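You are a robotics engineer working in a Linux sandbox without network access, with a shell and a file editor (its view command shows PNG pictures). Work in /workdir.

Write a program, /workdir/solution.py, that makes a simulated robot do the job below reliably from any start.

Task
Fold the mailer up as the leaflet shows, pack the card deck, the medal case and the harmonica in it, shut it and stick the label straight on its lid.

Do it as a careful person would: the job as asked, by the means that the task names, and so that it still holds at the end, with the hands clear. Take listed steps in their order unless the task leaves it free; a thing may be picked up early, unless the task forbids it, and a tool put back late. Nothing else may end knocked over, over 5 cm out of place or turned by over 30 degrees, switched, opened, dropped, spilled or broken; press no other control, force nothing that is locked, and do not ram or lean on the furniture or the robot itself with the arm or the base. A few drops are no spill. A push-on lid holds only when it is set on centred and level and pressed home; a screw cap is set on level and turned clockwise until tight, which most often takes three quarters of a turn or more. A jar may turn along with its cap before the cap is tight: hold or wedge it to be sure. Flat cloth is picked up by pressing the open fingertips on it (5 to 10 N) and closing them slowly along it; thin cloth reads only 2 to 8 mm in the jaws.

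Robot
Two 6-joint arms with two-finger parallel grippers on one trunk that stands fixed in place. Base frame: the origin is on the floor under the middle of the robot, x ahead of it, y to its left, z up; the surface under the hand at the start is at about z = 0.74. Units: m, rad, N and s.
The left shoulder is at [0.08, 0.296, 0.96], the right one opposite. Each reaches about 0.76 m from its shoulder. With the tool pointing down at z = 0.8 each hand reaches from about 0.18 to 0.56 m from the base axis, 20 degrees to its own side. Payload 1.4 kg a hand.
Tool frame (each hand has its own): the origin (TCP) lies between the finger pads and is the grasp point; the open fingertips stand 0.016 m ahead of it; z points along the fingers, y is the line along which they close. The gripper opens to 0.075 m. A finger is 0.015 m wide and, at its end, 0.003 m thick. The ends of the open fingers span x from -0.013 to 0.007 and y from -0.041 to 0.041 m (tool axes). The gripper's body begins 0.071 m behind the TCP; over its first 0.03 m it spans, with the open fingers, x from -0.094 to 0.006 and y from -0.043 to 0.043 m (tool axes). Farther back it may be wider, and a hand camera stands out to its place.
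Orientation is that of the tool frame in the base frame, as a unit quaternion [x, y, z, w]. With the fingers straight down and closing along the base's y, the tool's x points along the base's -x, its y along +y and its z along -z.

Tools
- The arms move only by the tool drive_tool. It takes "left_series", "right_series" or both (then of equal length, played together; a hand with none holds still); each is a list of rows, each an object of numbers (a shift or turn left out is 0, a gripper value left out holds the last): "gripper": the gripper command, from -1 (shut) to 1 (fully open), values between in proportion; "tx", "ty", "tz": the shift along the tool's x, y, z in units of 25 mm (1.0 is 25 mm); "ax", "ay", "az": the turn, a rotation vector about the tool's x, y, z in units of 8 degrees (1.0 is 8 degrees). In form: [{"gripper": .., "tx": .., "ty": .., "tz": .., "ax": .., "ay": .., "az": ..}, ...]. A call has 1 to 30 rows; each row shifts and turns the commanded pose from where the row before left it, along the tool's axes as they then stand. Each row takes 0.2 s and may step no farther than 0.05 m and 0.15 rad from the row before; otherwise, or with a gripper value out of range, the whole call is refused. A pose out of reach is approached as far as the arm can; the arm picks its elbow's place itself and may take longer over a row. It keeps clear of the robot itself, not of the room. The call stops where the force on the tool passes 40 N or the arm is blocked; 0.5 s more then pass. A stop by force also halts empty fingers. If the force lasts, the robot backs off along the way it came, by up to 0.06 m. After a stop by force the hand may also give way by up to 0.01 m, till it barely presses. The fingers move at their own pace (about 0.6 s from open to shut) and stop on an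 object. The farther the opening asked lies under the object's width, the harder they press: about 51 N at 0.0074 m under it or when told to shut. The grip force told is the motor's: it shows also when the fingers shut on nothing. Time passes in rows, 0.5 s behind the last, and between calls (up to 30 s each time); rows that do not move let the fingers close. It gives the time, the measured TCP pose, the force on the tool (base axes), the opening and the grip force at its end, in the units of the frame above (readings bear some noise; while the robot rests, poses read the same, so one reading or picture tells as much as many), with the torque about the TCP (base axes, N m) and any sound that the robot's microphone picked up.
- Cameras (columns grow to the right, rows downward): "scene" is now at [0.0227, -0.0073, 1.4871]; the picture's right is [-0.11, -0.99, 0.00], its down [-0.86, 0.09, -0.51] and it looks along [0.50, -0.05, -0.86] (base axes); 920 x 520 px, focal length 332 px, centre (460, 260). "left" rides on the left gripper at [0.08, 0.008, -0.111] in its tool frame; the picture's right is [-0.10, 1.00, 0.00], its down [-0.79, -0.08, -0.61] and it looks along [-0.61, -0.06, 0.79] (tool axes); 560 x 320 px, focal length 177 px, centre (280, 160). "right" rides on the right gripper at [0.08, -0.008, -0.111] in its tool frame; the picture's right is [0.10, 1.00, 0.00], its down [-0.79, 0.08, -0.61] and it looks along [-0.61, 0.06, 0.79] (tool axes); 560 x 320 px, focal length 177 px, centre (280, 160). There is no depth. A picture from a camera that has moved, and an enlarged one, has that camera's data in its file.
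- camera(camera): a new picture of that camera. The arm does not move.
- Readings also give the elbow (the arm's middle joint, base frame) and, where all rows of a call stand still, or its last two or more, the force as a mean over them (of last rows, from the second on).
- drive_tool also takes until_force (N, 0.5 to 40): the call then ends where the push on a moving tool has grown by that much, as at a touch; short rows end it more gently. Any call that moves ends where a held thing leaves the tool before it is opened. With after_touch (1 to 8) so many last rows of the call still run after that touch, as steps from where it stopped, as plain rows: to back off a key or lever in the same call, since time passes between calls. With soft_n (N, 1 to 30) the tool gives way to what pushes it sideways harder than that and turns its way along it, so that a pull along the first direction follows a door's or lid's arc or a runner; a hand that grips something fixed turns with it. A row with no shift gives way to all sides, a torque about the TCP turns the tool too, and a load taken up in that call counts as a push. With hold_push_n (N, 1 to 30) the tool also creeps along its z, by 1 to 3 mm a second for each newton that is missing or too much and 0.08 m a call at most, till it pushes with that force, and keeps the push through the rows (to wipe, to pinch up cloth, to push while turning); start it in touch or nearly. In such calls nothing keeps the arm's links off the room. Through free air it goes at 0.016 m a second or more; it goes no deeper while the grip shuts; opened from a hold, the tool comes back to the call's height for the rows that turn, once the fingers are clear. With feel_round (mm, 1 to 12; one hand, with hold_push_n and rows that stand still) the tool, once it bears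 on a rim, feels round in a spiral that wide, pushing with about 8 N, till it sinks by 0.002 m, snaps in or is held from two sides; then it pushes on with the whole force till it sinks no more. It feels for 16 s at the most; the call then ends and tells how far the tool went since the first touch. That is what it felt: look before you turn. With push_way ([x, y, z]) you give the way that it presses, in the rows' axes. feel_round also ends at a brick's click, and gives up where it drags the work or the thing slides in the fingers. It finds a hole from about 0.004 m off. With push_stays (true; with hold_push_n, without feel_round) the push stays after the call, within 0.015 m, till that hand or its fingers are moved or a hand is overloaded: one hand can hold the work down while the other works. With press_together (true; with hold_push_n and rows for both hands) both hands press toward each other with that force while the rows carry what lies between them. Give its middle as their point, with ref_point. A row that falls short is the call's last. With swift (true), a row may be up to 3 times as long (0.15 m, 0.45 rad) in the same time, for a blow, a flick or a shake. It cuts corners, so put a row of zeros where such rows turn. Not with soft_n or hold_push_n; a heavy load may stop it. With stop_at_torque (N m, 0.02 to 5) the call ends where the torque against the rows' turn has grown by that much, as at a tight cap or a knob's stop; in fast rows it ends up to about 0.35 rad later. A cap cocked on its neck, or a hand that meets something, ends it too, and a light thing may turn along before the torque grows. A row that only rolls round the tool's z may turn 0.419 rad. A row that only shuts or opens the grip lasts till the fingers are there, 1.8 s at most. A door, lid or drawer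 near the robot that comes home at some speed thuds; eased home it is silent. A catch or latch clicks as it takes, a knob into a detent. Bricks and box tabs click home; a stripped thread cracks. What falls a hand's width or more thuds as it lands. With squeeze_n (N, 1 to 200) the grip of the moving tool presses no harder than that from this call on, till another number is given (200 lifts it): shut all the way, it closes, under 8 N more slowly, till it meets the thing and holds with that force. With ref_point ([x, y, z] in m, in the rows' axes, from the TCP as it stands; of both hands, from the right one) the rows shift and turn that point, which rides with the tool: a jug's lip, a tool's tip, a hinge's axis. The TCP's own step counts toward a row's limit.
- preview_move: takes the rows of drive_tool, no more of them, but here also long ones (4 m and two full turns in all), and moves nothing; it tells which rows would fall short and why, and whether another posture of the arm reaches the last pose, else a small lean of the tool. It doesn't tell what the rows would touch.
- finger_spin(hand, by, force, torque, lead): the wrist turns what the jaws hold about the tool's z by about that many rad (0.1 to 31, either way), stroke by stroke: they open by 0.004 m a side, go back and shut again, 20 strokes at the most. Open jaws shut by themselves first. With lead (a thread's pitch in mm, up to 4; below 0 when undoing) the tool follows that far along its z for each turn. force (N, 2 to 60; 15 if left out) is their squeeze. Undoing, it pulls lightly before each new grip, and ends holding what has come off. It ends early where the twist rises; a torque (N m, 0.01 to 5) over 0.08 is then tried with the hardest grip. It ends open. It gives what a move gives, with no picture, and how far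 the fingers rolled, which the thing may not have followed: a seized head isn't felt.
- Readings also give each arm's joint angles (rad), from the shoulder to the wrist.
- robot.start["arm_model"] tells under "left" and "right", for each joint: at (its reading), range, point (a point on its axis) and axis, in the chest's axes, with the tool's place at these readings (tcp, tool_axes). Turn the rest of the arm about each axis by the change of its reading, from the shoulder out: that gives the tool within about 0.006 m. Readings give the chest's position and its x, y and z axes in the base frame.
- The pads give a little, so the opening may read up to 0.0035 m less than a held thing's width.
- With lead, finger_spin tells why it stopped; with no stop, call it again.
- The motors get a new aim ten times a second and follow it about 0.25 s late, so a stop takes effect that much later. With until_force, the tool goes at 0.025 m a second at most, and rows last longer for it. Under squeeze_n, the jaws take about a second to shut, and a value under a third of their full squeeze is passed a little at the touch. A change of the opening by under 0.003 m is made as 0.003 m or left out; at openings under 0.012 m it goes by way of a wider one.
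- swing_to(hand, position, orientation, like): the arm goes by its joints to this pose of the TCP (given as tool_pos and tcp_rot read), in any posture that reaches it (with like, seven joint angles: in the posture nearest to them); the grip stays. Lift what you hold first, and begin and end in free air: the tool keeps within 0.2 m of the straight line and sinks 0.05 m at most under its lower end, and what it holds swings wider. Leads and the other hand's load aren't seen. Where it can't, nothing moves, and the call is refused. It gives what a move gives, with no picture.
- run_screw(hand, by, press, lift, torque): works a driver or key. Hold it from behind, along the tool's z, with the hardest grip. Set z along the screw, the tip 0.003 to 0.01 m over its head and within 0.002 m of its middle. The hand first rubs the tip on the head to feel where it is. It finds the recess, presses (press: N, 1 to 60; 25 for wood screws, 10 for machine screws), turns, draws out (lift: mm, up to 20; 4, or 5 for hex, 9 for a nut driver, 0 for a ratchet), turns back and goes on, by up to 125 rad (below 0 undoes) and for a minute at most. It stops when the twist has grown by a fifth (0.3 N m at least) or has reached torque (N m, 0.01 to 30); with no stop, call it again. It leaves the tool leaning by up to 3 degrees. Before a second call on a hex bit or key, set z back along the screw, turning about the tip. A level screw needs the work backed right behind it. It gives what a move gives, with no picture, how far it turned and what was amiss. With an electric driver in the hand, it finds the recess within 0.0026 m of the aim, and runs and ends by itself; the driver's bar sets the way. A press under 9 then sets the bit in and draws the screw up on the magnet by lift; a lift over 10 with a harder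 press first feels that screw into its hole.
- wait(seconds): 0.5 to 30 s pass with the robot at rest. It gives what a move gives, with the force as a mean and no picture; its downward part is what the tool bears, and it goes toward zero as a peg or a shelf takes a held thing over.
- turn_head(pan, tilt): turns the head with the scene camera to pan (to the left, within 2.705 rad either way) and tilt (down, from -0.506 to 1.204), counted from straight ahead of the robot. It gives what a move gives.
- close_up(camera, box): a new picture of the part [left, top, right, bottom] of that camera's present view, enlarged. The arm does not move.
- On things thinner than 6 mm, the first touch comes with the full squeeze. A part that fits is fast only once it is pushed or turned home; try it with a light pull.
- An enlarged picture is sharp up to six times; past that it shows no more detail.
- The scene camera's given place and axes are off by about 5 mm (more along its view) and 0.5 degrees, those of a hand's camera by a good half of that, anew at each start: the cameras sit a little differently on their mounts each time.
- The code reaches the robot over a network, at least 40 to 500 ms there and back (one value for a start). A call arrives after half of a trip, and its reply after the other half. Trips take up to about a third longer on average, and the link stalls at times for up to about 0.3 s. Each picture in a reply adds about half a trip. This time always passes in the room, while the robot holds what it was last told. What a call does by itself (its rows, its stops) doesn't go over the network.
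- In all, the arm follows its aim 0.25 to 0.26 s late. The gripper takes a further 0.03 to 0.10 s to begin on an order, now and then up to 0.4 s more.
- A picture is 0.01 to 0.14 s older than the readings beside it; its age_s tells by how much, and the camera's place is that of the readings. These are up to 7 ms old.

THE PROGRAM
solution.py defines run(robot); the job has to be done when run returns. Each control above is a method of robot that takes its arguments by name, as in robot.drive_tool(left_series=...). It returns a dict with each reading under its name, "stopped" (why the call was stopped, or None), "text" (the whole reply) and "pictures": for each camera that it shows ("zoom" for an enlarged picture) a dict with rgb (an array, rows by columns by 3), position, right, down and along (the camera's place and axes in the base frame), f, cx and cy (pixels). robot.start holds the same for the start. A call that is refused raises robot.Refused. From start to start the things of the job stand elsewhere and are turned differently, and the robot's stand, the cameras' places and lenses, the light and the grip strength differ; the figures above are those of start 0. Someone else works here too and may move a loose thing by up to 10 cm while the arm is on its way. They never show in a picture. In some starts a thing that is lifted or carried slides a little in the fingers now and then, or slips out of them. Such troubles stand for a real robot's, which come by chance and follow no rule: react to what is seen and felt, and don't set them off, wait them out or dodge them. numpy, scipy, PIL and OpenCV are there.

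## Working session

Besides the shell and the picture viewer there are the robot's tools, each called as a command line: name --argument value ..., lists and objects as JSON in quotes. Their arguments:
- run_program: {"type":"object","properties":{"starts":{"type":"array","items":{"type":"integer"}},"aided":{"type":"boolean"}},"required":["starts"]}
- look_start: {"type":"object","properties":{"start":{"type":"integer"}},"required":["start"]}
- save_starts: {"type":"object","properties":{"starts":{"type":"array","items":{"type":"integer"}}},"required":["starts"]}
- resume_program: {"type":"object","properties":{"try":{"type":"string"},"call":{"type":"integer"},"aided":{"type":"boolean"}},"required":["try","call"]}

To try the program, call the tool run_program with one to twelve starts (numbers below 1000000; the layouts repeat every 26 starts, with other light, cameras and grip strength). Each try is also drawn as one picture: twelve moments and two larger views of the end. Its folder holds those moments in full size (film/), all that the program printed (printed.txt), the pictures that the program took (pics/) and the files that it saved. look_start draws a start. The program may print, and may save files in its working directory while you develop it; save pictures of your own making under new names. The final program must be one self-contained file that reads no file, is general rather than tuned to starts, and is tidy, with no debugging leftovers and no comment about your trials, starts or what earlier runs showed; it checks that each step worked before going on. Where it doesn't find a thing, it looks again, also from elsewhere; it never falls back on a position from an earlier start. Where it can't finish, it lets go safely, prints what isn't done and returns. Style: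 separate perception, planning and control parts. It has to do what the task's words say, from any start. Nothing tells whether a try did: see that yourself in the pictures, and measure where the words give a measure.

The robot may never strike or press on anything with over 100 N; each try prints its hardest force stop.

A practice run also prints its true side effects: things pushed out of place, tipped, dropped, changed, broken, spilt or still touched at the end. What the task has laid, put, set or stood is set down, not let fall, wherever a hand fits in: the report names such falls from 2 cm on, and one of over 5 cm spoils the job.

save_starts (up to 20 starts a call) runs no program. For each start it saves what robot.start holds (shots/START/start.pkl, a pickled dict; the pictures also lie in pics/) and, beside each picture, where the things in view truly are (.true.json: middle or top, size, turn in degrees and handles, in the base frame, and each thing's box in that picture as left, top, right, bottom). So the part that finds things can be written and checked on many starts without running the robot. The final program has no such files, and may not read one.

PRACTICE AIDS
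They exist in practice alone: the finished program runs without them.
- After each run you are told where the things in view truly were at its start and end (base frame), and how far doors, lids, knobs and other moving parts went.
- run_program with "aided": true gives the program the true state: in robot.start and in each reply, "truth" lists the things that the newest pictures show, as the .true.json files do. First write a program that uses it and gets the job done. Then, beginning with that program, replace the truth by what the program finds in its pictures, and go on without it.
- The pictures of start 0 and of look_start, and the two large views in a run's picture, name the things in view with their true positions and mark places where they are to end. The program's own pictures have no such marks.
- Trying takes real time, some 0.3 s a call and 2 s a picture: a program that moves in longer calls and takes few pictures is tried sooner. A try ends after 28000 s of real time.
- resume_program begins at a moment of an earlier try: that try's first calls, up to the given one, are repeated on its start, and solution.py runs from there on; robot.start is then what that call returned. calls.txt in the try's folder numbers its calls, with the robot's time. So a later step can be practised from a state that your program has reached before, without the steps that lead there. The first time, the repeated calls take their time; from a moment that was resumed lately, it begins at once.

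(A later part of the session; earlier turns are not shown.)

```bash
cd /workdir; cat src/g1_bench.py src/g4_walls.py
```

```text
# ======================================================================
# The job: moves and looks that all steps share
# ======================================================================

class Bench:
    """The robot at its table: control, cameras and the picture of the room that they share."""

    def __init__(self, robot):
        self.robot = robot
        self.control = Controller(robot)
        self.hands = self.control.hands
        self.eyes = Eyes(robot, self.hands)
        self.room = Room(self.hands)
        self.tipped = 0
        self.label = None
        self.stations = None
        self.packed = []
        self.carried = None

    @property
    def mailer(self):
        return self.room.mailer

    def travel(self, side, waypoint, margin=0.02, skip=(), exact=True):
        """Take a hand through free air to a waypoint."""
        hand = self.hands[side]
        q, slack = hand.arm.reach(waypoint.pose)
        opening = max(hand.opening, waypoint.opening or 0)
        routes = (self.room.route(side, hand.aim, q, opening, gap, skip) for gap in (margin, margin / 2, 0.002))
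        route = next(filter(None, routes), None) if slack > -0.02 else None
        if route is None:
            raise Setback(f"the {side} hand has no clear way")
        self.control.glide(side, route, waypoint)
        if exact:
            self.control.confirm(side)

    def park(self, side, spot=(0.25, 0.33, 0.92)):
        hand, spot = self.hands[side], np.array(spot) * [1, -SIGN[side], 1]
        parked = Waypoint(poking(hand.arm, spot, 10), spot)
        if not np.allclose(hand.goal.pose, parked.pose, atol=0.002):
            self.travel(side, parked, exact=False)

    def measure(self, expected, hands, slid):
        """The shape that fits new pictures best, and the share of the card that it gets wrong."""
        expected = {"base": (0, 0.1), **expected}
        guess = self.mailer.folded({name: angle for name, (angle, _) in expected.items()})
        spread = np.r_[slid, slid, 500 * slid, [expected.get(name, (0, 3))[1] for name in CREASES]]
        corners = np.concatenate([place(T, PANELS[name].corners) for name, T in guess.frames().items()])
        views = [self.eyes.close_up(corners, 0.02 + 2 * slid)] + [self.eyes.from_hand(side) for side in hands]
        return fit_mailer(views, guess, spread)

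    def look(self, expected=None, hands=(), slid=0.004):
        """Measure the mailer anew; `expected` gives an angle and its spread for creases that may have changed."""
        mailer, wrong = self.measure(expected or {}, hands, slid)
        if wrong > 0.3:
            raise Setback("the mailer does not lie as it should")
        self.room.mailer, self.tipped = mailer.folded({"base": 0}), mailer.angles["base"]

    def press(self, side, waypoint):
        self.travel(side, waypoint.drawn_back(0.04 + 0.1 * np.sin(np.radians(self.tipped))))
        self.control.move(side, waypoint.slack(), waypoint, pace=0.012)

    def release(self, side, pace=0.012):
        """Take a pressing hand off."""
        here = self.hands[side].here()
        self.control.move(side, here.but(0.003 * EZ), here.drawn_back(0.04), pace=pace)

    def pinch(self, opening=0.03, **grips):
        """Shut the jaws of one or both hands on the card."""
        for side, waypoint in grips.items():
            self.travel(side, waypoint.drawn_back(0.045, opening=opening))
        self.control.follow(0.012, **{side: [w.slack(opening=opening)] + [w.slack(opening=0)] * 4 for side, w in grips.items()})
        if any(not 0.0007 < self.hands[side].opening < 0.006 for side in grips):
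            raise Setback("the jaws have missed the card")

    def let_go(self, *sides, opening=0.03):
        self.control.settings = {"squeeze_n": 200}
        places = {side: self.hands[side].here() for side in sides}
        self.control.follow(0.012, **{side: [w] + [w.but(opening=opening)] * 3 + [w.drawn_back(0.05, opening=opening)]
                                      for side, w in places.items()})

    def stand_back(self):
        """Let go of whatever the hands hold or press on, and park them."""
        for side, hand in self.hands.items():
            hand.arm.load = NO_LOAD
            if self.room.clearance(side, hand.q, hand.opening, skip=["arm", "body"]) < 0.025:
                with suppress(Setback):
                    self.let_go(side, opening=min(hand.opening + 0.015, WIDE_OPEN))
        for side in (*SIDES, *SIDES):
            with suppress(Setback):
                self.park(side)


# ======================================================================
# The job: folding the walls
# ======================================================================

def back_off(bench, side, path, out, share=0.7):
    """Let a flap spring back slowly, by going back along its stroke."""
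    back = [w.slack() for w in path[::-1]][:int(share * len(path)):2]
    bench.control.move(side, *back, back[-1].but(0.03 * out + 0.03 * EZ), pace=0.02)


def flick_up(bench, side, crease, push):
    """Feel for the table and for a flat flap's edge, and bend the flap so that a finger fits under it."""
    control, hand, path = bench.control, bench.hands[side], flick(bench.mailer, crease, push)
    first, out = path[0].slack(), -unit(path[0].force)
    bench.travel(side, first.but(0.009 * out + 0.014 * EZ))
    control.move(side, first.but(0.009 * out), first.but(0.009 * out, force=-3 * EZ), pace=0.006)
    offset = -hand.miss()[2] * EZ
    control.move(side, *[first.but(offset, force=path[0].force - down * EZ) for down in (3, 0.5)], pace=0.006)
    offset -= out * np.clip(hand.miss() @ out, -0.01, 0.01)
    control.move(side, *[w.but(offset) for w in path[1:]], pace=0.012)
    control.move(side, path[-3].slack(offset), path[-3].slack(0.03 * out + 0.02 * EZ), pace=0.015)


def go_under(bench, side, path, out):
    """Bring a finger under a raised edge and go along a stroke from there."""
    bench.travel(side, path[0].slack(0.025 * out + 0.004 * EZ))
    bench.control.move(side, path[0].slack(0.01 * out), path[0].slack())
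    if -bench.hands[side].miss() @ out > 0.012:
        bench.control.move(side, path[0].slack(0.03 * out + 0.01 * EZ))
        raise Setback("a finger does not get under the card")
    bench.control.move(side, *path, pace=0.013)


def hold_down(bench, side, spots, force, shapes, stroke, opening=0):
    """Press the card down at one of some spots, clear of the mailer's shapes and of the other hand's stroke.

    If the other hand holds the card now, it lets go only after this one has taken over."""
    spots, partner = place(bench.mailer.pose, [(x, y, CARD / 2) for x, y in spots]), bench.hands[OTHER[side]]
    taking_over = bool(partner.goal.force.any())
    others = postures_on(partner, stroke) + partner.postures() * taking_over
    hold, margin = plan_hold(bench.room, side, spots, some(shapes, 4), others, force, opening)
    if opening and margin < 0.004:
        hold, margin = plan_hold(bench.room, side, spots, some(shapes, 4), others, force, 0)
    if hold is None:
        raise Setback("the mailer cannot be held down")
    if not taking_over:
        bench.park(partner.side)
    bench.press(side, hold)
    if taking_over:
        bench.release(partner.side)


def free_wing(bench, height):
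    """Flick the left wing off the table till it rests at least so high."""
    mailer, hand = bench.mailer, bench.hands["right"]
    if edge_height(mailer, "back wall") > height:
        return
    hold_down(bench, "right", [(-0.03, 0.03), (-0.025, 0.015), (-0.02, 0)], 18, raising(mailer)[:11], flick(mailer, "back wall", 7))
    bench.control.move("right", hand.goal.but(force=hand.goal.force + mailer.way(0, 1, 0) * 2.5))
    for attempt in range(8):
        flick_up(bench, "left", "back wall", (7, 8, 6)[attempt % 3])
        bench.look({"back wall": (10, 8), "lid": (2, 4)}, ["left"])
        if edge_height(bench.mailer, "back wall") > 0.012:
            return bench.release("right")
    raise Setback("the back wall does not come off the table")


def lift_front_wall(bench):
    """The front wall is too stiff to be flicked: it is held down while the rest is rocked up, and then let go."""
    for attempt in range(4):
        if bench.mailer.angles["front wall"] > 10:
            return
        free_wing(bench, 0.012 + 0.006 * attempt)
        mailer, out = bench.mailer, bench.mailer.way(0, 1, 0)
        shapes = rocking(mailer)
        path = wing_lift(shapes, "front wall")
        hold_down(bench, "right", [(x, -0.098) for x in (-0.03, 0, 0.03)], 16, shapes, path)
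        bench.room.mailer = shapes[0]
        go_under(bench, "left", path, out)
        back_off(bench, "left", path, out)
        bench.room.mailer = mailer.on_front_wall(28)
        bench.park("left")
        bench.release("right", 0.004)
        bench.room.mailer = mailer
        bench.look({"base": (4, 5), "front wall": (18, 8), "back wall": (mailer.angles["back wall"], 8)}, ["right"], 0.007)
    raise Setback("the front wall does not lift")


def lift_back_wall(bench):
    for attempt in range(4):
        if bench.mailer.angles["back wall"] > 20:
            return
        free_wing(bench, 0.012 + 0.006 * attempt)
        shapes, out = raising(bench.mailer), bench.mailer.way(0, 1, 0)
        path = wing_lift(shapes, "back wall")
        hold_down(bench, "right", [(x, y) for x in (-0.02, 0.02) for y in (-0.025, -0.005)], 18, shapes, path)
        go_under(bench, "left", path, out)
        back_off(bench, "left", path, out)
        bench.look({"back wall": (25, 18), "front wall": (bench.mailer.angles["front wall"], 6)}, ["left"])
        bench.release("right")
    raise Setback("the back wall does not lift")


def fold_wall_over(bench, wall, spots, opening):
    """One hand shoves the wall over while the other holds the mailer down at one of some spots."""
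    side, mailer, out = WALL_HANDS[wall], bench.mailer, bench.mailer.way(*PANELS[wall].outward)
    if mailer.angles[wall] > 72:
        return
    shapes = [mailer.folded({wall: angle}) for angle in np.linspace(mailer.angles[wall], 142, 4)]
    hold_down(bench, OTHER[side], spots, 19, shapes, wall_overfold(mailer, wall), opening)
    if bench.tipped > 3:
        bench.look({name: (mailer.angles[name], 6) for name in ("front wall", "back wall", "lid")}, slid=0.008)
    for _ in range(3):
        path = wall_overfold(bench.mailer, wall)
        go_under(bench, side, path, out)
        bench.control.wait(20)
        back_off(bench, side, path, out)
        bench.look({wall: (80, 15), **({"lid": (5, 8)} if wall == "back wall" else {})}, [side], 0.008)
        if bench.mailer.angles[wall] > 72:
            return
    raise Setback(f"the {wall} does not stay up")


def fold_long_walls(bench):
    """Till its back wall is up, the mailer would tip over onto its lid; so the hands hold it down by turns."""
    lift_front_wall(bench)
    lift_back_wall(bench)
    fold_wall_over(bench, "front wall", [(x, y) for x in (-0.02, 0) for y in (0.03, 0.045)], 0)
    fold_wall_over(bench, "back wall", [(0.18, 0), (0.195, 0), (0.21, 0), (0.19, 0.015)], 0.06)
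    for side, hand in bench.hands.items():
        if hand.goal.force.any():
            bench.release(side)


def hold_box_at(bench, side, goal, force):
    """Take the box by its front wall, slide it to a goal and hold it down there."""
    bench.park(OTHER[side])
    bench.pinch(**{side: wall_pinch(bench.mailer, side)})
    stages = stages_to(bench.mailer.folded({"front wall": 88}), goal)
    bench.control.move(side, *[wall_pinch(stage, side) for stage in stages], pace=0.012)
    bench.control.move(side, wall_pinch(stages[-1], side, force), pace=0.012)
    bench.room.mailer = stages[-1]
    bench.look({"front wall": (88, 6)}, slid=0.008)


def fold_ear(bench, side, ear):
    for _ in range(3):
        if bench.mailer.angles[ear] > 76:
            return
        path, _ = plan_pokes(bench.room, side, ear_touches(bench.mailer, ear, 142))
        if path is None:
            break
        bench.travel(side, path[0].drawn_back(0.03).but(0.01 * EZ))
        bench.control.move(side, *path, pace=0.01)
        bench.control.wait(10)
        back = [w.slack() for w in path[:len(path) // 3 - 1:-2]]
        bench.control.move(side, *back, back[-1].drawn_back(0.03).but(0.02 * EZ), pace=0.015)
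        bench.look({ear: (80, 20), "back wall": (bench.mailer.angles["back wall"], 6)}, [side])
    if bench.mailer.angles[ear] <= 76:
        raise Setback(f"the {ear} does not stay in")


def straighten_back_wall(bench, side):
    mailer, ear = bench.mailer, side + " back ear"
    bench.pinch(0.026, **{side: ear_pinch(mailer, side, mailer.angles["back wall"], mailer.angles[ear], 0)})
    bench.control.move(side, ear_pinch(mailer, side, 93, 92, 0).but(force=1.5 * mailer.way(0, -1, -1)), pace=0.01)
    bench.control.wait(10)
    bench.control.move(side, ear_pinch(mailer, side, 85, 88, 0))
    bench.let_go(side, opening=0.026)
    bench.look({"back wall": (85, 6), ear: (85, 8)}, [side])


def expect_side(side, angles, spreads):
    return {side + part: pair for part, pair in zip(ROLL, zip(angles, spreads))}


def roll_side(bench, side):
    """Lift a side and bend its top over the ears, so that it stays well bent when it springs back."""
    out, crease = bench.mailer.way(SIGN[side], 0, 0), side + " outer wall"
    for attempt in range(6):
        if roll_angle(bench.mailer, side) > 90 and bench.mailer.angles[side + " wall top"] > 35:
            return
        if edge_height(bench.mailer, crease) < 0.015 + 0.005 * attempt:
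            flick_up(bench, side, crease, 4 + attempt % 3 / 2)
            bench.look(expect_side(side, (8, 3, 3), (8, 7, 7)), [side])
        if edge_height(bench.mailer, crease) > 0.01:
            path = side_roll(bench.mailer, side)
            go_under(bench, side, path, out)
            bench.control.wait(12)
            last = path[-1].slack()
            bench.control.move(side, last, last.but(0.03 * EZ - 0.01 * out), last.but(0.11 * EZ), pace=0.015)
            bench.look(expect_side(side, (45, 45, 15), (18, 20, 12)), [side])
    raise Setback(f"the {side} side does not roll")


def lock_side(bench, side):
    """Close the rolled side round the ears and press its tabs home."""
    control, path = bench.control, side_clasp(bench.mailer, side)
    around, shut, palm = side_closing(bench.mailer, side)
    bench.travel(side, path[0].drawn_back(0.045))
    control.move(side, *path, around)
    control.move(side, *[shut] * 5, pace=0.004)
    control.grip(side, 4)
    control.move(side, *[palm.but(force=-force * EZ) for force in (8, 16, 24, 24)])
    control.settings, palm = {"squeeze_n": 200}, palm.but(opening=0.036)
    control.move(side, *[palm.but(force=-24 * EZ)] * 3, palm, palm.but(0.01 * EZ), palm.but(0.09 * EZ), pace=0.012)
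    bench.look(expect_side(side, (85, 85, 85), (15, 15, 15)), [side])


def press_top(bench, side):
    press = top_press(bench.mailer, side)
    bench.travel(side, press.but(0.02 * EZ))
    bench.control.move(side, press, *[press.but(force=-24 * EZ)] * 2, press, press.but(0.04 * EZ))


def side_closed(mailer, side):
    return mailer.angles[side + " outer wall"] > 80 and roll_angle(mailer, side) > 245


def fold_side(bench, side):
    """Fold in a side's two ears and roll its double wall over them, till its two tabs have clicked home."""
    if min(bench.mailer.angles[wall] for wall in WALL_HANDS) < 55:
        fold_long_walls(bench)
    hold_box_at(bench, OTHER[side], bench.stations[side], 15)
    if roll_angle(bench.mailer, side) < 45:
        for ear in (" back ear", " front ear"):
            fold_ear(bench, side, side + ear)
        if bench.mailer.angles["back wall"] < 81:
            straighten_back_wall(bench, side)
        bench.control.clicks = 0
    for _ in range(3):
        if not side_closed(bench.mailer, side):
            roll_side(bench, side)
            lock_side(bench, side)
        if side_closed(bench.mailer, side):
            if bench.control.clicks < 2:
                press_top(bench, side)
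            return bench.let_go(OTHER[side])
    raise Setback(f"the {side} side does not lock")
```

```bash
cd /workdir; cat src/g5_lid.py src/e3_lid.py
```

```text
# ======================================================================
# The job: packing and shutting the box
# ======================================================================

def place_box(bench):
    """Bring the open box to where it is packed and shut."""
    for _ in range(3):
        if is_near(bench.mailer, bench.stations["lid"], 0.012, 3):
            return
        hold_box_at(bench, "left", bench.stations["lid"], 0)
        bench.let_go("left")
    raise Setback("the box cannot be moved into place")


def pack(bench):
    place_box(bench)
    for name in ITEMS:
        if name not in bench.packed:
            below = sum(ITEMS[other][2] for other in bench.packed)
            places, costs = packing_places(bench.mailer, bench.room.blocks[name], below)
            way = (places, costs, 0.1 - below, ["base", *bench.packed])
            if plan_transfer(bench.room, name, *way)[3] < 0.002:
                move_item(bench, name, *parking_places(bench.room, name, ground_under(bench.mailer)))
            move_item(bench, name, *way)
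            bench.packed.append(name)
    bench.stand_back()
    bench.look({"lid": (bench.mailer.angles["lid"], 6)})


def bend_wings(bench):
    """Each hand holds a wing, and they bend them in by turns."""
    paths = {side: wing_crank(bench.mailer, side) for side in SIDES}
    bench.pinch(0.024, **{side: path[0] for side, path in paths.items()})
    bench.control.follow(0.012, **{side: path[:1] for side, path in paths.items()})
    for side, path in paths.items():
        bench.control.move(side, *path, *path[-1:4:-1], pace=0.012)
    bench.room.mailer = bench.mailer.folded(dict.fromkeys(WINGS, 52))
    bench.let_go(*SIDES, opening=0.024)
    bench.look({**dict.fromkeys(WINGS, (52, 12)), "lid": (bench.mailer.angles["lid"], 6)}, SIDES)


def bend_tuck(bench):
    mailer, path = bench.mailer, tuck_crank(bench.mailer)
    bench.pinch(left=wall_pinch(mailer, "left"))
    bench.control.move("left", wall_pinch(mailer, "left", 10))
    bench.pinch(0.024, right=path[0])
    bench.control.move("right", *path, pace=0.012)
    bench.control.wait(10)
    bench.room.mailer = mailer.folded({"tuck flap": 62, "lid": -5})
    bench.control.move("right", tuck_crank(bench.mailer)[0], pace=0.012)
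    bench.let_go("right", opening=0.024)
    bench.let_go("left")
    bench.look({"tuck flap": (65, 12), "lid": (-8, 8)}, ["right"])


def lower_lid(bench):
    """Take the lid down till its wings are caught between the side walls."""
    paths = {side: lid_carry(bench.mailer, side) for side in SIDES}
    for side, path in paths.items():
        bench.travel(side, path[0])
    bench.control.follow(**paths)
    bench.control.wait(12)
    bench.control.follow(**{side: [path[-2].slack(), *(path[-4].slack(out * bench.mailer.way(SIGN[side], 0, 0.5)) for out in (0, 0.012, 0.05))]
                            for side, path in paths.items()})
    bench.look({**dict.fromkeys(WINGS, (85, 14)), "tuck flap": (66, 8), "lid": (30, 12)}, SIDES, 0.006)


def tuck_in(bench):
    control, hold, (leading, pressing) = bench.control, corner_hold(bench.mailer), tucking(bench.mailer)
    away = hold.slack(0.02 * EZ - 0.04 * bench.mailer.way(1, 0, 0))
    bench.travel("left", away)
    control.move("left", hold.slack(0.008 * EZ), hold.slack(), hold)
    bench.travel("right", leading[0].but(0.015 * EZ))
    control.move("right", *leading, *pressing[:2], pace=0.006)
    control.move("left", hold.slack(), away)
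    control.move("right", *pressing[2:], pace=0.006)
    control.wait(3)
    bench.release("right")
    bench.stand_back()
    bench.look({"lid": (80, 15), "tuck flap": (80, 20)}, slid=0.008)


def lid_is_shut(mailer):
    return mailer.angles["lid"] > 84 and mailer.angles["tuck flap"] > 78


def shut_lid(bench):
    for _ in range(9):
        angles = bench.mailer.angles
        wings = min(angles[wing] for wing in WINGS)
        if lid_is_shut(bench.mailer):
            return
        if wings < 35:
            bend_wings(bench)
        elif angles["tuck flap"] < 45:
            bend_tuck(bench)
        elif wings < 75 or angles["lid"] < 20:
            lower_lid(bench)
        else:
            tuck_in(bench)
    raise Setback("the lid does not shut")


# ======================================================================
# Planning: strokes that shut the lid
# ======================================================================
# The wings and the tuck are bent beforehand, but not much: their spring is what holds the lid in the box.

PAD = np.array([-0.002, 0.0, 0.009])
WINGS = [side + " lid wing" for side in SIDES]


def bite(mailer, panel, point, way, flip, down):
    """The jaws hold a panel at a point of the flat blank, where the fingers point along `way` (degrees)."""
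    T, along = mailer.frames()[panel], turned(EZ, way) @ EX
    return Waypoint(T[:3, :3] @ aimed(along, flip * np.cross(EZ, along)), place(T, [*point, 0]), PAD, 0, -down * EZ)


def wing_crank(mailer, side):
    wing, sign = side + " lid wing", SIGN[side]
    return [bite(mailer.folded({wing: angle}), wing, (sign * 0.132, 0.205), 90 + sign * 125, sign, 3)
            for angle in np.linspace(mailer.angles[wing], 105, 12)]


def tuck_crank(mailer):
    """The right hand bends the tuck over; the lid goes back meanwhile, which keeps the hand in reach."""
    shapes = np.linspace((mailer.angles["tuck flap"], mailer.angles["lid"]), (114, -30), 16)
    return [bite(mailer.folded({"tuck flap": tuck, "lid": lid}), "tuck flap", (0.055, 0.294), 235, 1, 2) for tuck, lid in shapes]


def lid_carry(mailer, side):
    """From the side, one finger shoves a wing in and the other lies on the tuck; so they take the lid down."""
    wing, sign, start = side + " lid wing", SIGN[side], mailer.angles["lid"]
    rows = [(out, 0.008, start) for out in (0.055, 0.03, 0.015, 0)] + [(0, -0.002, lid) for lid in np.linspace(start, 66, 9)]
    path = []
    for out, lift, lid in rows:
        frames = mailer.folded({wing: 102, "lid": lid, "tuck flap": 68}).frames()
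        low = place(frames[wing], [sign * 0.113, 0.217, -CARD / 2])
        span = low - place(frames["tuck flap"], [sign * 0.062, 0.26, -CARD / 2])
        across, opening, inward = unit(span), np.linalg.norm(span), mailer.way(-sign, 0, 0)
        along = mailer.way(-sign, 0.25, 0)
        along = unit(along - across * (across @ along))
        axes = aimed(along, -sign * np.cross(across, along))
        force = 1.2 * inward * (out == 0) - 1.2 * EZ * np.clip((lid - start) / 12, 0, 1)
        path.append(Waypoint(axes, low - inward * out + frames["lid"][:3, 1] * lift, fingertip(axes, across, opening), opening, force))
    return path


def corner_hold(mailer):
    """The left hand's fingers on the top of the left wall, by the front corner."""
    inward = mailer.way(1, 0, 0)
    return Waypoint(aimed(leaning(inward, 40), inward), mailer.point(-0.096, -0.05, 0.0755), (-0.007, 0, 0.013), 0, -9 * EZ)


def tucking(mailer):
    """The right jaws straddle the tuck's crease and lead the tuck in behind the front wall; then one presses the lid home.

    Rows: progress, angles of the lid and of the tuck, gap of the rear finger, drive on the lid."""
    lid, tuck, front = mailer.angles["lid"], mailer.angles["tuck flap"], mailer.way(0, -1, 0)
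    over = max(lid + 8, 40)
    rows = [(-5, lid, tuck - 14, 0.004, 0), (5, lid, tuck + 5, 0.008, 0), (30, lid + 6, 98, 0.012, 0.8),
            (50, over, 122, 0.012, 1.4), (60, over + 8, 122, 0.004, 2), (80, 66, 122, 0.003, 2.4)]

    def straddling(across):
        return aimed(np.cross(mailer.way(1, 0, 0), across), mailer.way(1, 0, 0)) @ turned(EY, -32)

    leading, pressing = [], []
    for _, down, bent, gap, drive in ramp(rows, 5):
        frames = mailer.folded({"lid": down, "tuck flap": bent}).frames()
        tip = place(frames["tuck flap"], [0, 0.282, -CARD / 2])
        span = tip - place(frames["lid"], [0, 0.211, -CARD / 2 - gap])
        axes, opening = straddling(front if span[2] > 0 else unit(span)), min(np.linalg.norm(span), WIDE_OPEN)
        force = frames["tuck flap"][:3, 2] * 3.6 * np.clip((bent - tuck) / (122 - tuck), 0, 1) + frames["lid"][:3, 2] * drive
        leading.append(Waypoint(axes, tip, fingertip(axes, front, opening) + CORNER, opening, force))
    for down, opening, force in ((64, 0.055, 2.5), (68, 0.07, 3), (75, 0.07, 4), (82, 0.07, 5), (90, 0.07, 7)):
        axes, tip = straddling(front), place(mailer.folded({"lid": down}).frames()["lid"], [0, 0.213, -CARD / 2])
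        pressing.append(Waypoint(axes, tip, fingertip(axes, -front, opening) + CORNER, opening, -force * EZ))
    return leading, pressing


def lid_work(mailer):
    bent = mailer.folded({**dict.fromkeys(WINGS, 52), "tuck flap": 65, "lid": -9})
    return ([(side, wing_crank(mailer, side)) for side in SIDES] + [(side, lid_carry(bent, side)) for side in SIDES]
            + [("right", tuck_crank(mailer)), ("left", [wall_pinch(mailer, "left")]), ("left", [corner_hold(mailer)]),
               ("right", sum(tucking(bent.folded({"lid": 31})), []))])
```

```bash
cd /workdir; cat src/a_geo.py src/b_arm.py src/c_mailer.py
```

```text
from contextlib import suppress

import numpy as np
import cv2
from scipy.ndimage import map_coordinates
from scipy.optimize import least_squares
from scipy.spatial.transform import Rotation

# ======================================================================
# Geometry
# ======================================================================

EX, EY, EZ = np.eye(3)
SIDES = ("left", "right")
TABLE_Z = 0.74


def unit(v):
    v = np.asarray(v, float)
    return v / np.maximum(np.linalg.norm(v, axis=-1, keepdims=True), 1e-12)


def dot(a, b):
    return np.sum(a * b, axis=-1)


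def rotation(vector):
    """Rotation matrix of a rotation vector (rad); also for a stack of them."""
    return Rotation.from_rotvec(vector).as_matrix()


def rotation_vector(matrix):
    return Rotation.from_matrix(matrix).as_rotvec()


def turned(axis, degrees):
    """Matrix of a turn about a unit axis; also for a stack of angles."""
    x, y, z = axis
    cross = np.array([[0, -z, y], [z, 0, -x], [-y, x, 0]], float)
    angle = np.radians(degrees)[..., None, None]
    return np.eye(3) + np.sin(angle) * cross + (1 - np.cos(angle)) * cross @ cross


def frame(axes=np.eye(3), origin=(0, 0, 0)):
    """Homogeneous transform; axes and origin may be stacks."""
    axes, origin = np.asarray(axes, float), np.asarray(origin, float)
    result = np.zeros(np.broadcast_shapes(axes.shape[:-2], origin.shape[:-1]) + (4, 4))
    result[..., :3, :3] = axes
    result[..., :3, 3] = origin
    result[..., 3, 3] = 1
    return result


def inverse(T):
    axes = np.swapaxes(T[..., :3, :3], -1, -2)
    return frame(axes, -(axes @ T[..., :3, 3:])[..., 0])


def place(T, points):
    """Points given in the frame T, in the frame that T is given in."""
    points = np.asarray(points, float)
    if points.ndim == 1:
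        return T[..., :3, :3] @ points + T[..., :3, 3]
    return points @ np.swapaxes(T[..., :3, :3], -1, -2) + T[..., None, :3, 3]


def level(x, y, yaw, z=TABLE_Z):
    """The frame of a thing that lies level; also for stacks."""
    return frame(turned(EZ, yaw), np.stack(np.broadcast_arrays(x, y, z), -1))


def yaw_of(T):
    return np.degrees(np.arctan2(T[..., 1, 0], T[..., 0, 0]))


def ramp(rows, step):
    """Rows filled in between the given ones, about `step` apart in their first column."""
    rows = np.array(rows, float)
    firsts = np.linspace(rows[0, 0], rows[-1, 0], int((rows[-1, 0] - rows[0, 0]) / step) + 2)
    return np.transpose([np.interp(firsts, rows[:, 0], column) for column in rows.T])


def wrap(degrees, period=360):
    return (degrees + period / 2) % period - period / 2


# ======================================================================
# Model of an arm
# ======================================================================

UPPER_ARM, FOREARM, FOREARM_OFFSET, WRIST_LINK = 0.264, 0.245, 0.060, 0.074
SHOULDER_OFFSET = 0.020
TCP_FROM_WRIST = np.array([0.044, 0.0, 0.1664])
USED_JOINTS = [0, 1, 3, 4, 5, 6]
LINK_MASSES = (1.47, 0.98, 0.47, 0.40, 0.60)
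JOINT_STIFFNESS = np.array([80.0, 80.0, 80.0, 10.0, 10.0, 10.0])
JOINT_LAG = np.array([0.0025, 0.005, 0.003, 0.002, 0.004, 0.0035])
HAND_CAMERA = (0.087, 0.0, -0.12)
TIP = np.array([0.001, 0.0, 0.016])
WIDE_OPEN = 0.075

# Spread of an arm's errors: joint zeros, tilt and shift of its foot, shift and turn of its camera, sag.
ERROR_SPREAD = np.repeat([0.04, 0.04, 0.014, 0.009, 0.003, 0.005, 0.003, 0.003], 3)


def capsule_spheres(capsules):
    """Rows (link, x, y, z, radius) that fill capsules given as (link, end, end, radius)."""
    rows = []
    for link, a, b, radius in capsules:
        count = int(np.ceil(np.linalg.norm(np.subtract(a, b)) / max(radius, 0.008))) + 1
        rows += [(link, *centre, radius) for centre in np.linspace(a, b, count)]
    return np.array(rows)


BODY_SPHERES = capsule_spheres(
    [(5, HAND_CAMERA, HAND_CAMERA, 0.021), (5, (-0.01, 0, -0.115), (0.07, 0, -0.118), 0.010)]
    + [(5, (x, -0.029, -0.086), (x, 0.029, -0.086), 0.018) for x in (-0.078, -0.055, -0.033, -0.010)]
    + [(4, (0, 0, 0), (0, 0, 0.06), 0.034), (3, (-0.04, 0, 0.074), (-0.066, 0, 0.074), 0.039),
       (3, (-0.04, 0, 0.03), (-0.05, 0, 0.06), 0.027), (3, (0, -0.02, 0), (0, 0.02, 0), 0.034),
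       (2, (-0.055, 0, 0.02), (-0.06, 0, 0.22), 0.037), (2, (0, -0.02, 0), (0, 0.02, 0), 0.042),
       (1, (0, 0, 0.12), (0, 0, 0.24), 0.04)])

# A finger is a wedge: by height z, the far end of its slanted edge and its half thickness.
FINGER_SPHERES = capsule_spheres(
    [(5, (0.006 - r, r, z), (far + r, r, z), r) for z, far, r in (
        (0.0145, -0.005, 0.0015), (0.008, -0.012, 0.0025), (0.0, -0.020, 0.0037), (-0.01, -0.030, 0.0052),
        (-0.021, -0.041, 0.0068), (-0.034, -0.054, 0.0087), (-0.047, -0.073, 0.0105), (-0.06, -0.094, 0.0125))])
NO_LOAD = np.zeros((0, 5))


class Arm:
    """Kinematics of one arm. Joint angles and poses may be stacks."""

    def __init__(self, start, side):
        self.side = side
        model = start["arm_model"][side]
        self.limits = np.array(model["range"])[USED_JOINTS]
        points = np.array(model["point"]) + start["chest position"]
        self.base = np.array([points[0][0], points[0][1], points[1][2]])
        self.errors = np.zeros(len(ERROR_SPREAD))
        self.load = NO_LOAD

    def links(self, q):
        """Frames of the turret, upper arm, forearm, wrist link, wrist and tool."""
        q = np.asarray(q, float)
        zero = np.zeros_like(q[..., 0])
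        out = np.stack([np.cos(q[..., 0]), -np.sin(q[..., 0]), zero], -1)
        across = np.stack([np.sin(q[..., 0]), np.cos(q[..., 0]), zero], -1)

        def pitched(angle):
            c, s = np.cos(angle)[..., None], np.sin(angle)[..., None]
            return out * c - EZ * s, out * s + EZ * c

        def axes(x, y, z):
            return np.stack([x, y, z], -1)

        x2, z2 = pitched(q[..., 1])
        x3, z3 = pitched(q[..., 1] + q[..., 2])
        x4, z4 = pitched(q[..., 1] + q[..., 2] + q[..., 3])
        shoulder = self.base + SHOULDER_OFFSET * out
        elbow = shoulder + UPPER_ARM * z2
        knuckle = elbow + FOREARM * z3 - FOREARM_OFFSET * x3
        wrist = knuckle + WRIST_LINK * z4
        c5, s5, c6, s6 = (f(q[..., j, None]) for j in (4, 5) for f in (np.cos, np.sin))
        z5, y5 = z4 * s5 - across * c5, across * s5 + z4 * c5
        tool = axes(x4 * c6 - y5 * s6, x4 * s6 + y5 * c6, z5)
        all_axes = [axes(out, across, EZ + 0 * out), axes(x2, across, z2), axes(x3, across, z3),
                    axes(x4, across, z4), axes(x4, y5, z5), tool]
        origins = [self.base + 0 * out, shoulder, elbow, knuckle, wrist, wrist + tool @ TCP_FROM_WRIST]
        return frame(np.stack(all_axes, -3), np.stack(origins, -2))

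    def tool(self, q):
        return self.links(q)[..., 5, :, :]

    def solve(self, T):
        """Joint angles for tool poses, and how far inside its limits the arm then is (rad)."""
        x, z = T[..., :3, 0], T[..., :3, 2]
        wrist = T[..., :3, 3] - T[..., :3, :3] @ TCP_FROM_WRIST - self.base
        q1 = -np.arctan2(wrist[..., 1], wrist[..., 0])
        out = np.stack([np.cos(q1), -np.sin(q1), 0 * q1], -1)
        across = np.stack([np.sin(q1), np.cos(q1), 0 * q1], -1)
        pitch = np.arctan2(dot(z, out), z[..., 2]) % (2 * np.pi)
        q5 = np.arccos(np.clip(-dot(z, across), -1, 1))
        x4 = out * np.cos(pitch)[..., None] - EZ * np.sin(pitch)[..., None]
        q6 = np.arctan2(-dot(x, np.cross(z, x4)), dot(x, x4))
        r = dot(wrist, out) - SHOULDER_OFFSET - WRIST_LINK * np.sin(pitch)
        h = wrist[..., 2] - WRIST_LINK * np.cos(pitch)
        lower = np.hypot(FOREARM, FOREARM_OFFSET)
        cosine = (r * r + h * h - UPPER_ARM ** 2 - lower ** 2) / (2 * UPPER_ARM * lower)
        bend = np.arccos(np.clip(cosine, -1, 1))
        q2 = np.arctan2(r, h) - np.arctan2(lower * np.sin(bend), UPPER_ARM + lower * np.cos(bend))
        q3 = bend + np.arctan2(FOREARM_OFFSET, FOREARM)
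        q = np.stack([q1, q2, q3, pitch - q2 - q3, q5, q6], -1)
        slack = np.minimum(q - self.limits[:, 0], self.limits[:, 1] - q).min(-1)
        return q, np.minimum(slack, (0.985 - cosine) * 2)

    def jacobian(self, q, point=(0, 0, 0)):
        """Rates of a tool point's place and of the tool's turn, by joint."""
        L = self.links(q)
        axes = np.stack([-L[..., 0, :3, 2], L[..., 1, :3, 1], L[..., 2, :3, 1], L[..., 3, :3, 1],
                         -L[..., 4, :3, 0], -L[..., 5, :3, 2]], -2)
        arms = place(L[..., 5, :, :], point)[..., None, :] - L[..., :3, 3][..., [0, 1, 2, 3, 4, 4], :]
        return np.swapaxes(np.concatenate([np.cross(axes, arms), axes], -1), -1, -2)

    def weight_torques(self, q):
        """Torque of the arm's own weight on each joint (N m)."""
        L = self.links(q)
        origins = L[..., :3, 3]
        centres = [(origins[..., 1, :] + origins[..., 2, :]) / 2, (origins[..., 2, :] + origins[..., 3, :]) / 2,
                   (origins[..., 3, :] + origins[..., 4, :]) / 2, origins[..., 4, :],
                   place(L[..., 5, :, :], [-0.04, 0, -0.1])]
        axes = [L[..., 1, :3, 1], L[..., 2, :3, 1], L[..., 3, :3, 1], -L[..., 4, :3, 0], -L[..., 5, :3, 2]]
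        torques = np.zeros(np.shape(q))
        for j, pivot in enumerate((1, 2, 3, 4, 4)):
            for mass, centre in zip(LINK_MASSES[j:], centres[j:]):
                lever = centre - origins[..., pivot, :]
                torques[..., j + 1] += 9.81 * mass * dot(np.cross(lever, -EZ), axes[j])
        return torques

    def mount(self, errors):
        """How the arm's foot truly stands, against where it is said to stand."""
        tilt = rotation(errors[6:9])
        return frame(tilt, self.base + errors[9:12] - tilt @ self.base)

    def true_links(self, q, errors=None):
        errors = self.errors if errors is None else errors
        bent = q + errors[:6] + errors[18:24] * self.weight_torques(q)
        return self.mount(errors) @ self.links(bent)

    def true_tool(self, q, errors=None):
        return self.true_links(q, errors)[..., 5, :, :]

    def reach(self, T):
        """Motor angles that truly bring the tool to T, and the slack to the limits."""
        bent, stretch = self.solve(inverse(self.mount(self.errors)) @ T)
        q = bent - self.errors[:6] - self.errors[18:24] * self.weight_torques(bent)
        stretch = np.minimum(stretch, self.solve(self.tool(q))[1])
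        return q, stretch

    def spheres(self, q, opening):
        """Centres and radii of spheres that cover the arm; the fingers' come first."""
        fingers = np.concatenate([(FINGER_SPHERES + [0, 0, opening / 2, 0, 0]) * [1, 1, s, 1, 1] for s in (1, -1)])
        table = np.concatenate([fingers, BODY_SPHERES, self.load])
        L = self.true_links(q)[..., table[:, 0].astype(int), :, :]
        return (L[..., :3, :3] @ table[:, 1:4, None])[..., 0] + L[..., :3, 3], table[:, 4]


# ======================================================================
# Model of the mailer and of the room
# ======================================================================

CARD = 0.003
SIGN = {"left": -1, "right": 1}
OTHER = {"left": "right", "right": "left"}


class Panel:
    """A convex piece of the blank, in the flat blank's axes: x right, y toward the lid, z up."""

    def __init__(self, corners, parent=None, hinge=(0, 0), outward=(1, 0)):
        corners = np.array(corners, float)
        if cv2.contourArea(corners.astype(np.float32), oriented=True) < 0:
            corners = corners[::-1]
        self.corners = np.c_[corners, np.zeros(len(corners))]
        self.normals = unit(np.cross(np.roll(self.corners, -1, 0) - self.corners, EZ))
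        self.parent = parent
        self.hinge = np.array([*hinge, 0.0])
        self.outward = np.array([*outward, 0.0])
        self.axis = np.cross(self.outward, EZ)

    def outside(self, points):
        """How far points lie outside the outline, seen along the panel's normal."""
        return (points @ self.normals.T - dot(self.corners, self.normals)).max(-1)


def blank_panels():
    def both_ways(half):
        return half + [(-x, y) for x, y in half[::-1]]

    panels = {
        "base": Panel(both_ways([(0.0983, -0.059), (0.0983, 0.059)]), None, (0, 0.059), (0, -1)),
        "front wall": Panel(both_ways([(0.095, -0.1315), (0.095, -0.059)]), "base", (0, -0.059), (0, -1)),
        "back wall": Panel(both_ways([(0.095, 0.059), (0.095, 0.132)]), "base", (0, 0.059), (0, 1)),
        "lid": Panel(both_ways([(0.0868, 0.132), (0.0868, 0.2469)]), "back wall", (0, 0.132), (0, 1)),
        "tuck flap": Panel(both_ways([(0.0822, 0.2469), (0.0822, 0.2935), (0.0763, 0.3076), (0.0622, 0.3135)]),
                           "lid", (0, 0.2469), (0, 1))}
    ear = [(0.095, 0.0625), (0.146, 0.0625), (0.149, 0.0655), (0.149, 0.115), (0.123, 0.128), (0.095, 0.130)]
    wing = [(0.0868, 0.1335), (0.105, 0.137), (0.120, 0.146), (0.136, 0.163), (0.150, 0.183), (0.150, 0.2175),
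            (0.0868, 0.240)]

    def strip(near, far, near_half, far_half):
        return [(near, -near_half), (far, -far_half), (far, far_half), (near, near_half)]

    for side, s in SIGN.items():
        for name, corners, parent, hinge in (
                ("front ear", [(x, -y) for x, y in ear], "front wall", 0.095),
                ("back ear", ear, "back wall", 0.095),
                ("lid wing", wing, "lid", 0.0868),
                ("outer wall", strip(0.0983, 0.1713, 0.0605, 0.0605), "base", 0.0983),
                ("wall top", strip(0.1713, 0.1782, 0.0565, 0.0565), side + " outer wall", 0.1713),
                ("inner wall", strip(0.1782, 0.2487, 0.0565, 0.054), side + " wall top", 0.1782)):
            panels[f"{side} {name}"] = Panel([(s * x, y) for x, y in corners], parent, (s * hinge, 0), (s, 0))
    return panels


PANELS = blank_panels()
CREASES = list(PANELS)  # each is named after the panel that it swings; the base tips about its rear edge


def off_blank(points):
    """How far points lie outside the flat blank."""
    return np.min([panel.outside(points) for panel in PANELS.values()], axis=0)


class Rim:
    """Points along the rims of all panels, with their panel's number and the ways along and out of the rim."""

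    def __init__(self, step):
        rows = []
        for number, panel in enumerate(PANELS.values()):
            for a, b, out in zip(panel.corners, np.roll(panel.corners, -1, 0), panel.normals):
                count = max(1, round(np.linalg.norm(b - a) / step))
                rows += [(number, a + (b - a) * (k + 0.5) / count, unit(b - a), out) for k in range(count)]
        self.panel, self.points, self.along, self.out = (np.array(column) for column in zip(*rows))
        x, y = np.abs(self.points[:, 0]), self.points[:, 1]
        self.plain = ~((x < 0.014) & (y < -0.13) | (x > 0.248) & (np.abs(np.abs(y) - 0.0315) < 0.014))
        self.cut = off_blank(self.points + 0.0007 * self.out) > 0
        self.open = self.plain & (off_blank(self.points + 0.009 * self.out) > 0.007)


RIM = Rim(0.008)
OUTLINE = RIM.points[RIM.cut]


def spots_on(names, step, inset=0.0):
    """A grid of points on some panels of the flat blank."""
    grid = np.stack(np.meshgrid(np.arange(-0.27, 0.27, step), np.arange(-0.12, 0.32, step), 0.0), -1).reshape(-1, 3)
    return grid[np.min([PANELS[name].outside(grid) for name in names], axis=0) < -inset]


class Mailer:
    """Where the mailer lies and how far each crease is folded (degrees); the numbers may be stacks."""

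    def __init__(self, x, y, yaw, angles=None):
        self.x, self.y, self.yaw = x, y, yaw
        self.angles = dict(angles or dict.fromkeys(CREASES, 0.0))
        self.pose = level(x, y, yaw, TABLE_Z + CARD / 2)

    @staticmethod
    def of(numbers):
        x, y, yaw, *angles = np.moveaxis(numbers, -1, 0)
        return Mailer(x, y, yaw, zip(CREASES, angles))

    def numbers(self):
        return np.array([self.x, self.y, self.yaw, *(self.angles[name] for name in CREASES)], float)

    def folded(self, angles):
        return Mailer(self.x, self.y, self.yaw, {**self.angles, **angles})

    def moved(self, x, y, yaw):
        return Mailer(x, y, yaw, self.angles)

    def on_front_wall(self, angle):
        """The mailer rocked up by an angle about the crease of its front wall, which stays on the table."""
        rocked = self.folded({"front wall": angle})
        rocked.pose = rocked.pose @ inverse(rocked.frames()["front wall"]) @ rocked.pose
        return rocked

    def frames(self):
        """For each panel, the transform from the flat blank's axes to the room."""
        frames = {}
        for name in CREASES:
            panel = PANELS[name]
            fold = turned(panel.axis, self.angles[name])
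            frames[name] = frames.get(panel.parent, self.pose) @ frame(fold, panel.hinge - fold @ panel.hinge)
        return frames

    def lying(self):
        """The panels that lie flat on the table."""
        return [name for name, T in self.frames().items() if T[2, 2] > 0.998 and T[2, 3] < TABLE_Z + 0.02]

    def point(self, x, y, z):
        return place(self.pose, [x, y, z])

    def way(self, x, y, z):
        return self.pose[:3, :3] @ unit([x, y, z])

    def distance(self, points, skip=()):
        """Distance of points from the card."""
        nearest = np.full(points.shape[:-1], np.inf)
        for name, T in self.frames().items():
            if name not in skip:
                local = (points - T[:3, 3]) @ T[:3, :3]
                across = np.abs(local[..., 2]) - CARD / 2
                along = PANELS[name].outside(local)
                gap = np.hypot(np.maximum(across, 0), np.maximum(along, 0)) + np.minimum(np.maximum(across, along), 0)
                nearest = np.minimum(nearest, gap)
        return nearest


class Block:
    """An upright box: an item, the feeder, the leaflet's stand, the robot's platform."""

    def __init__(self, centre, yaw, size):
        self.centre, self.yaw, self.size = np.array(centre, float), yaw, np.array(size, float)
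        self.pose = frame(turned(EZ, yaw), self.centre)

    def distance(self, points):
        beyond = np.abs((points - self.centre) @ self.pose[:3, :3]) - self.size / 2
        return np.linalg.norm(np.maximum(beyond, 0), axis=-1) + np.minimum(beyond.max(-1), 0)

    def corners(self):
        return place(self.pose, np.array([(x, y, z) for x in (-1, 1) for y in (-1, 1) for z in (-1, 1)]) * self.size / 2)


def feeder_under(label):
    return Block(place(label, [0, 0.038, -0.0375]), yaw_of(label), (0.12, 0.118, 0.075))


ITEMS = {"card deck": (0.088, 0.056, 0.017), "medal case": (0.08, 0.05, 0.017), "harmonica": (0.102, 0.027, 0.017)}
LABEL = (0.07, 0.09)
LABEL_Z = TABLE_Z + 0.075
PLATFORM = Block((-0.05, 0, 0.885), 0, (0.41, 0.84, 0.045))
TRUNK = Block((-0.03, 0, 1.1), 0, (0.18, 0.14, 0.9))
```

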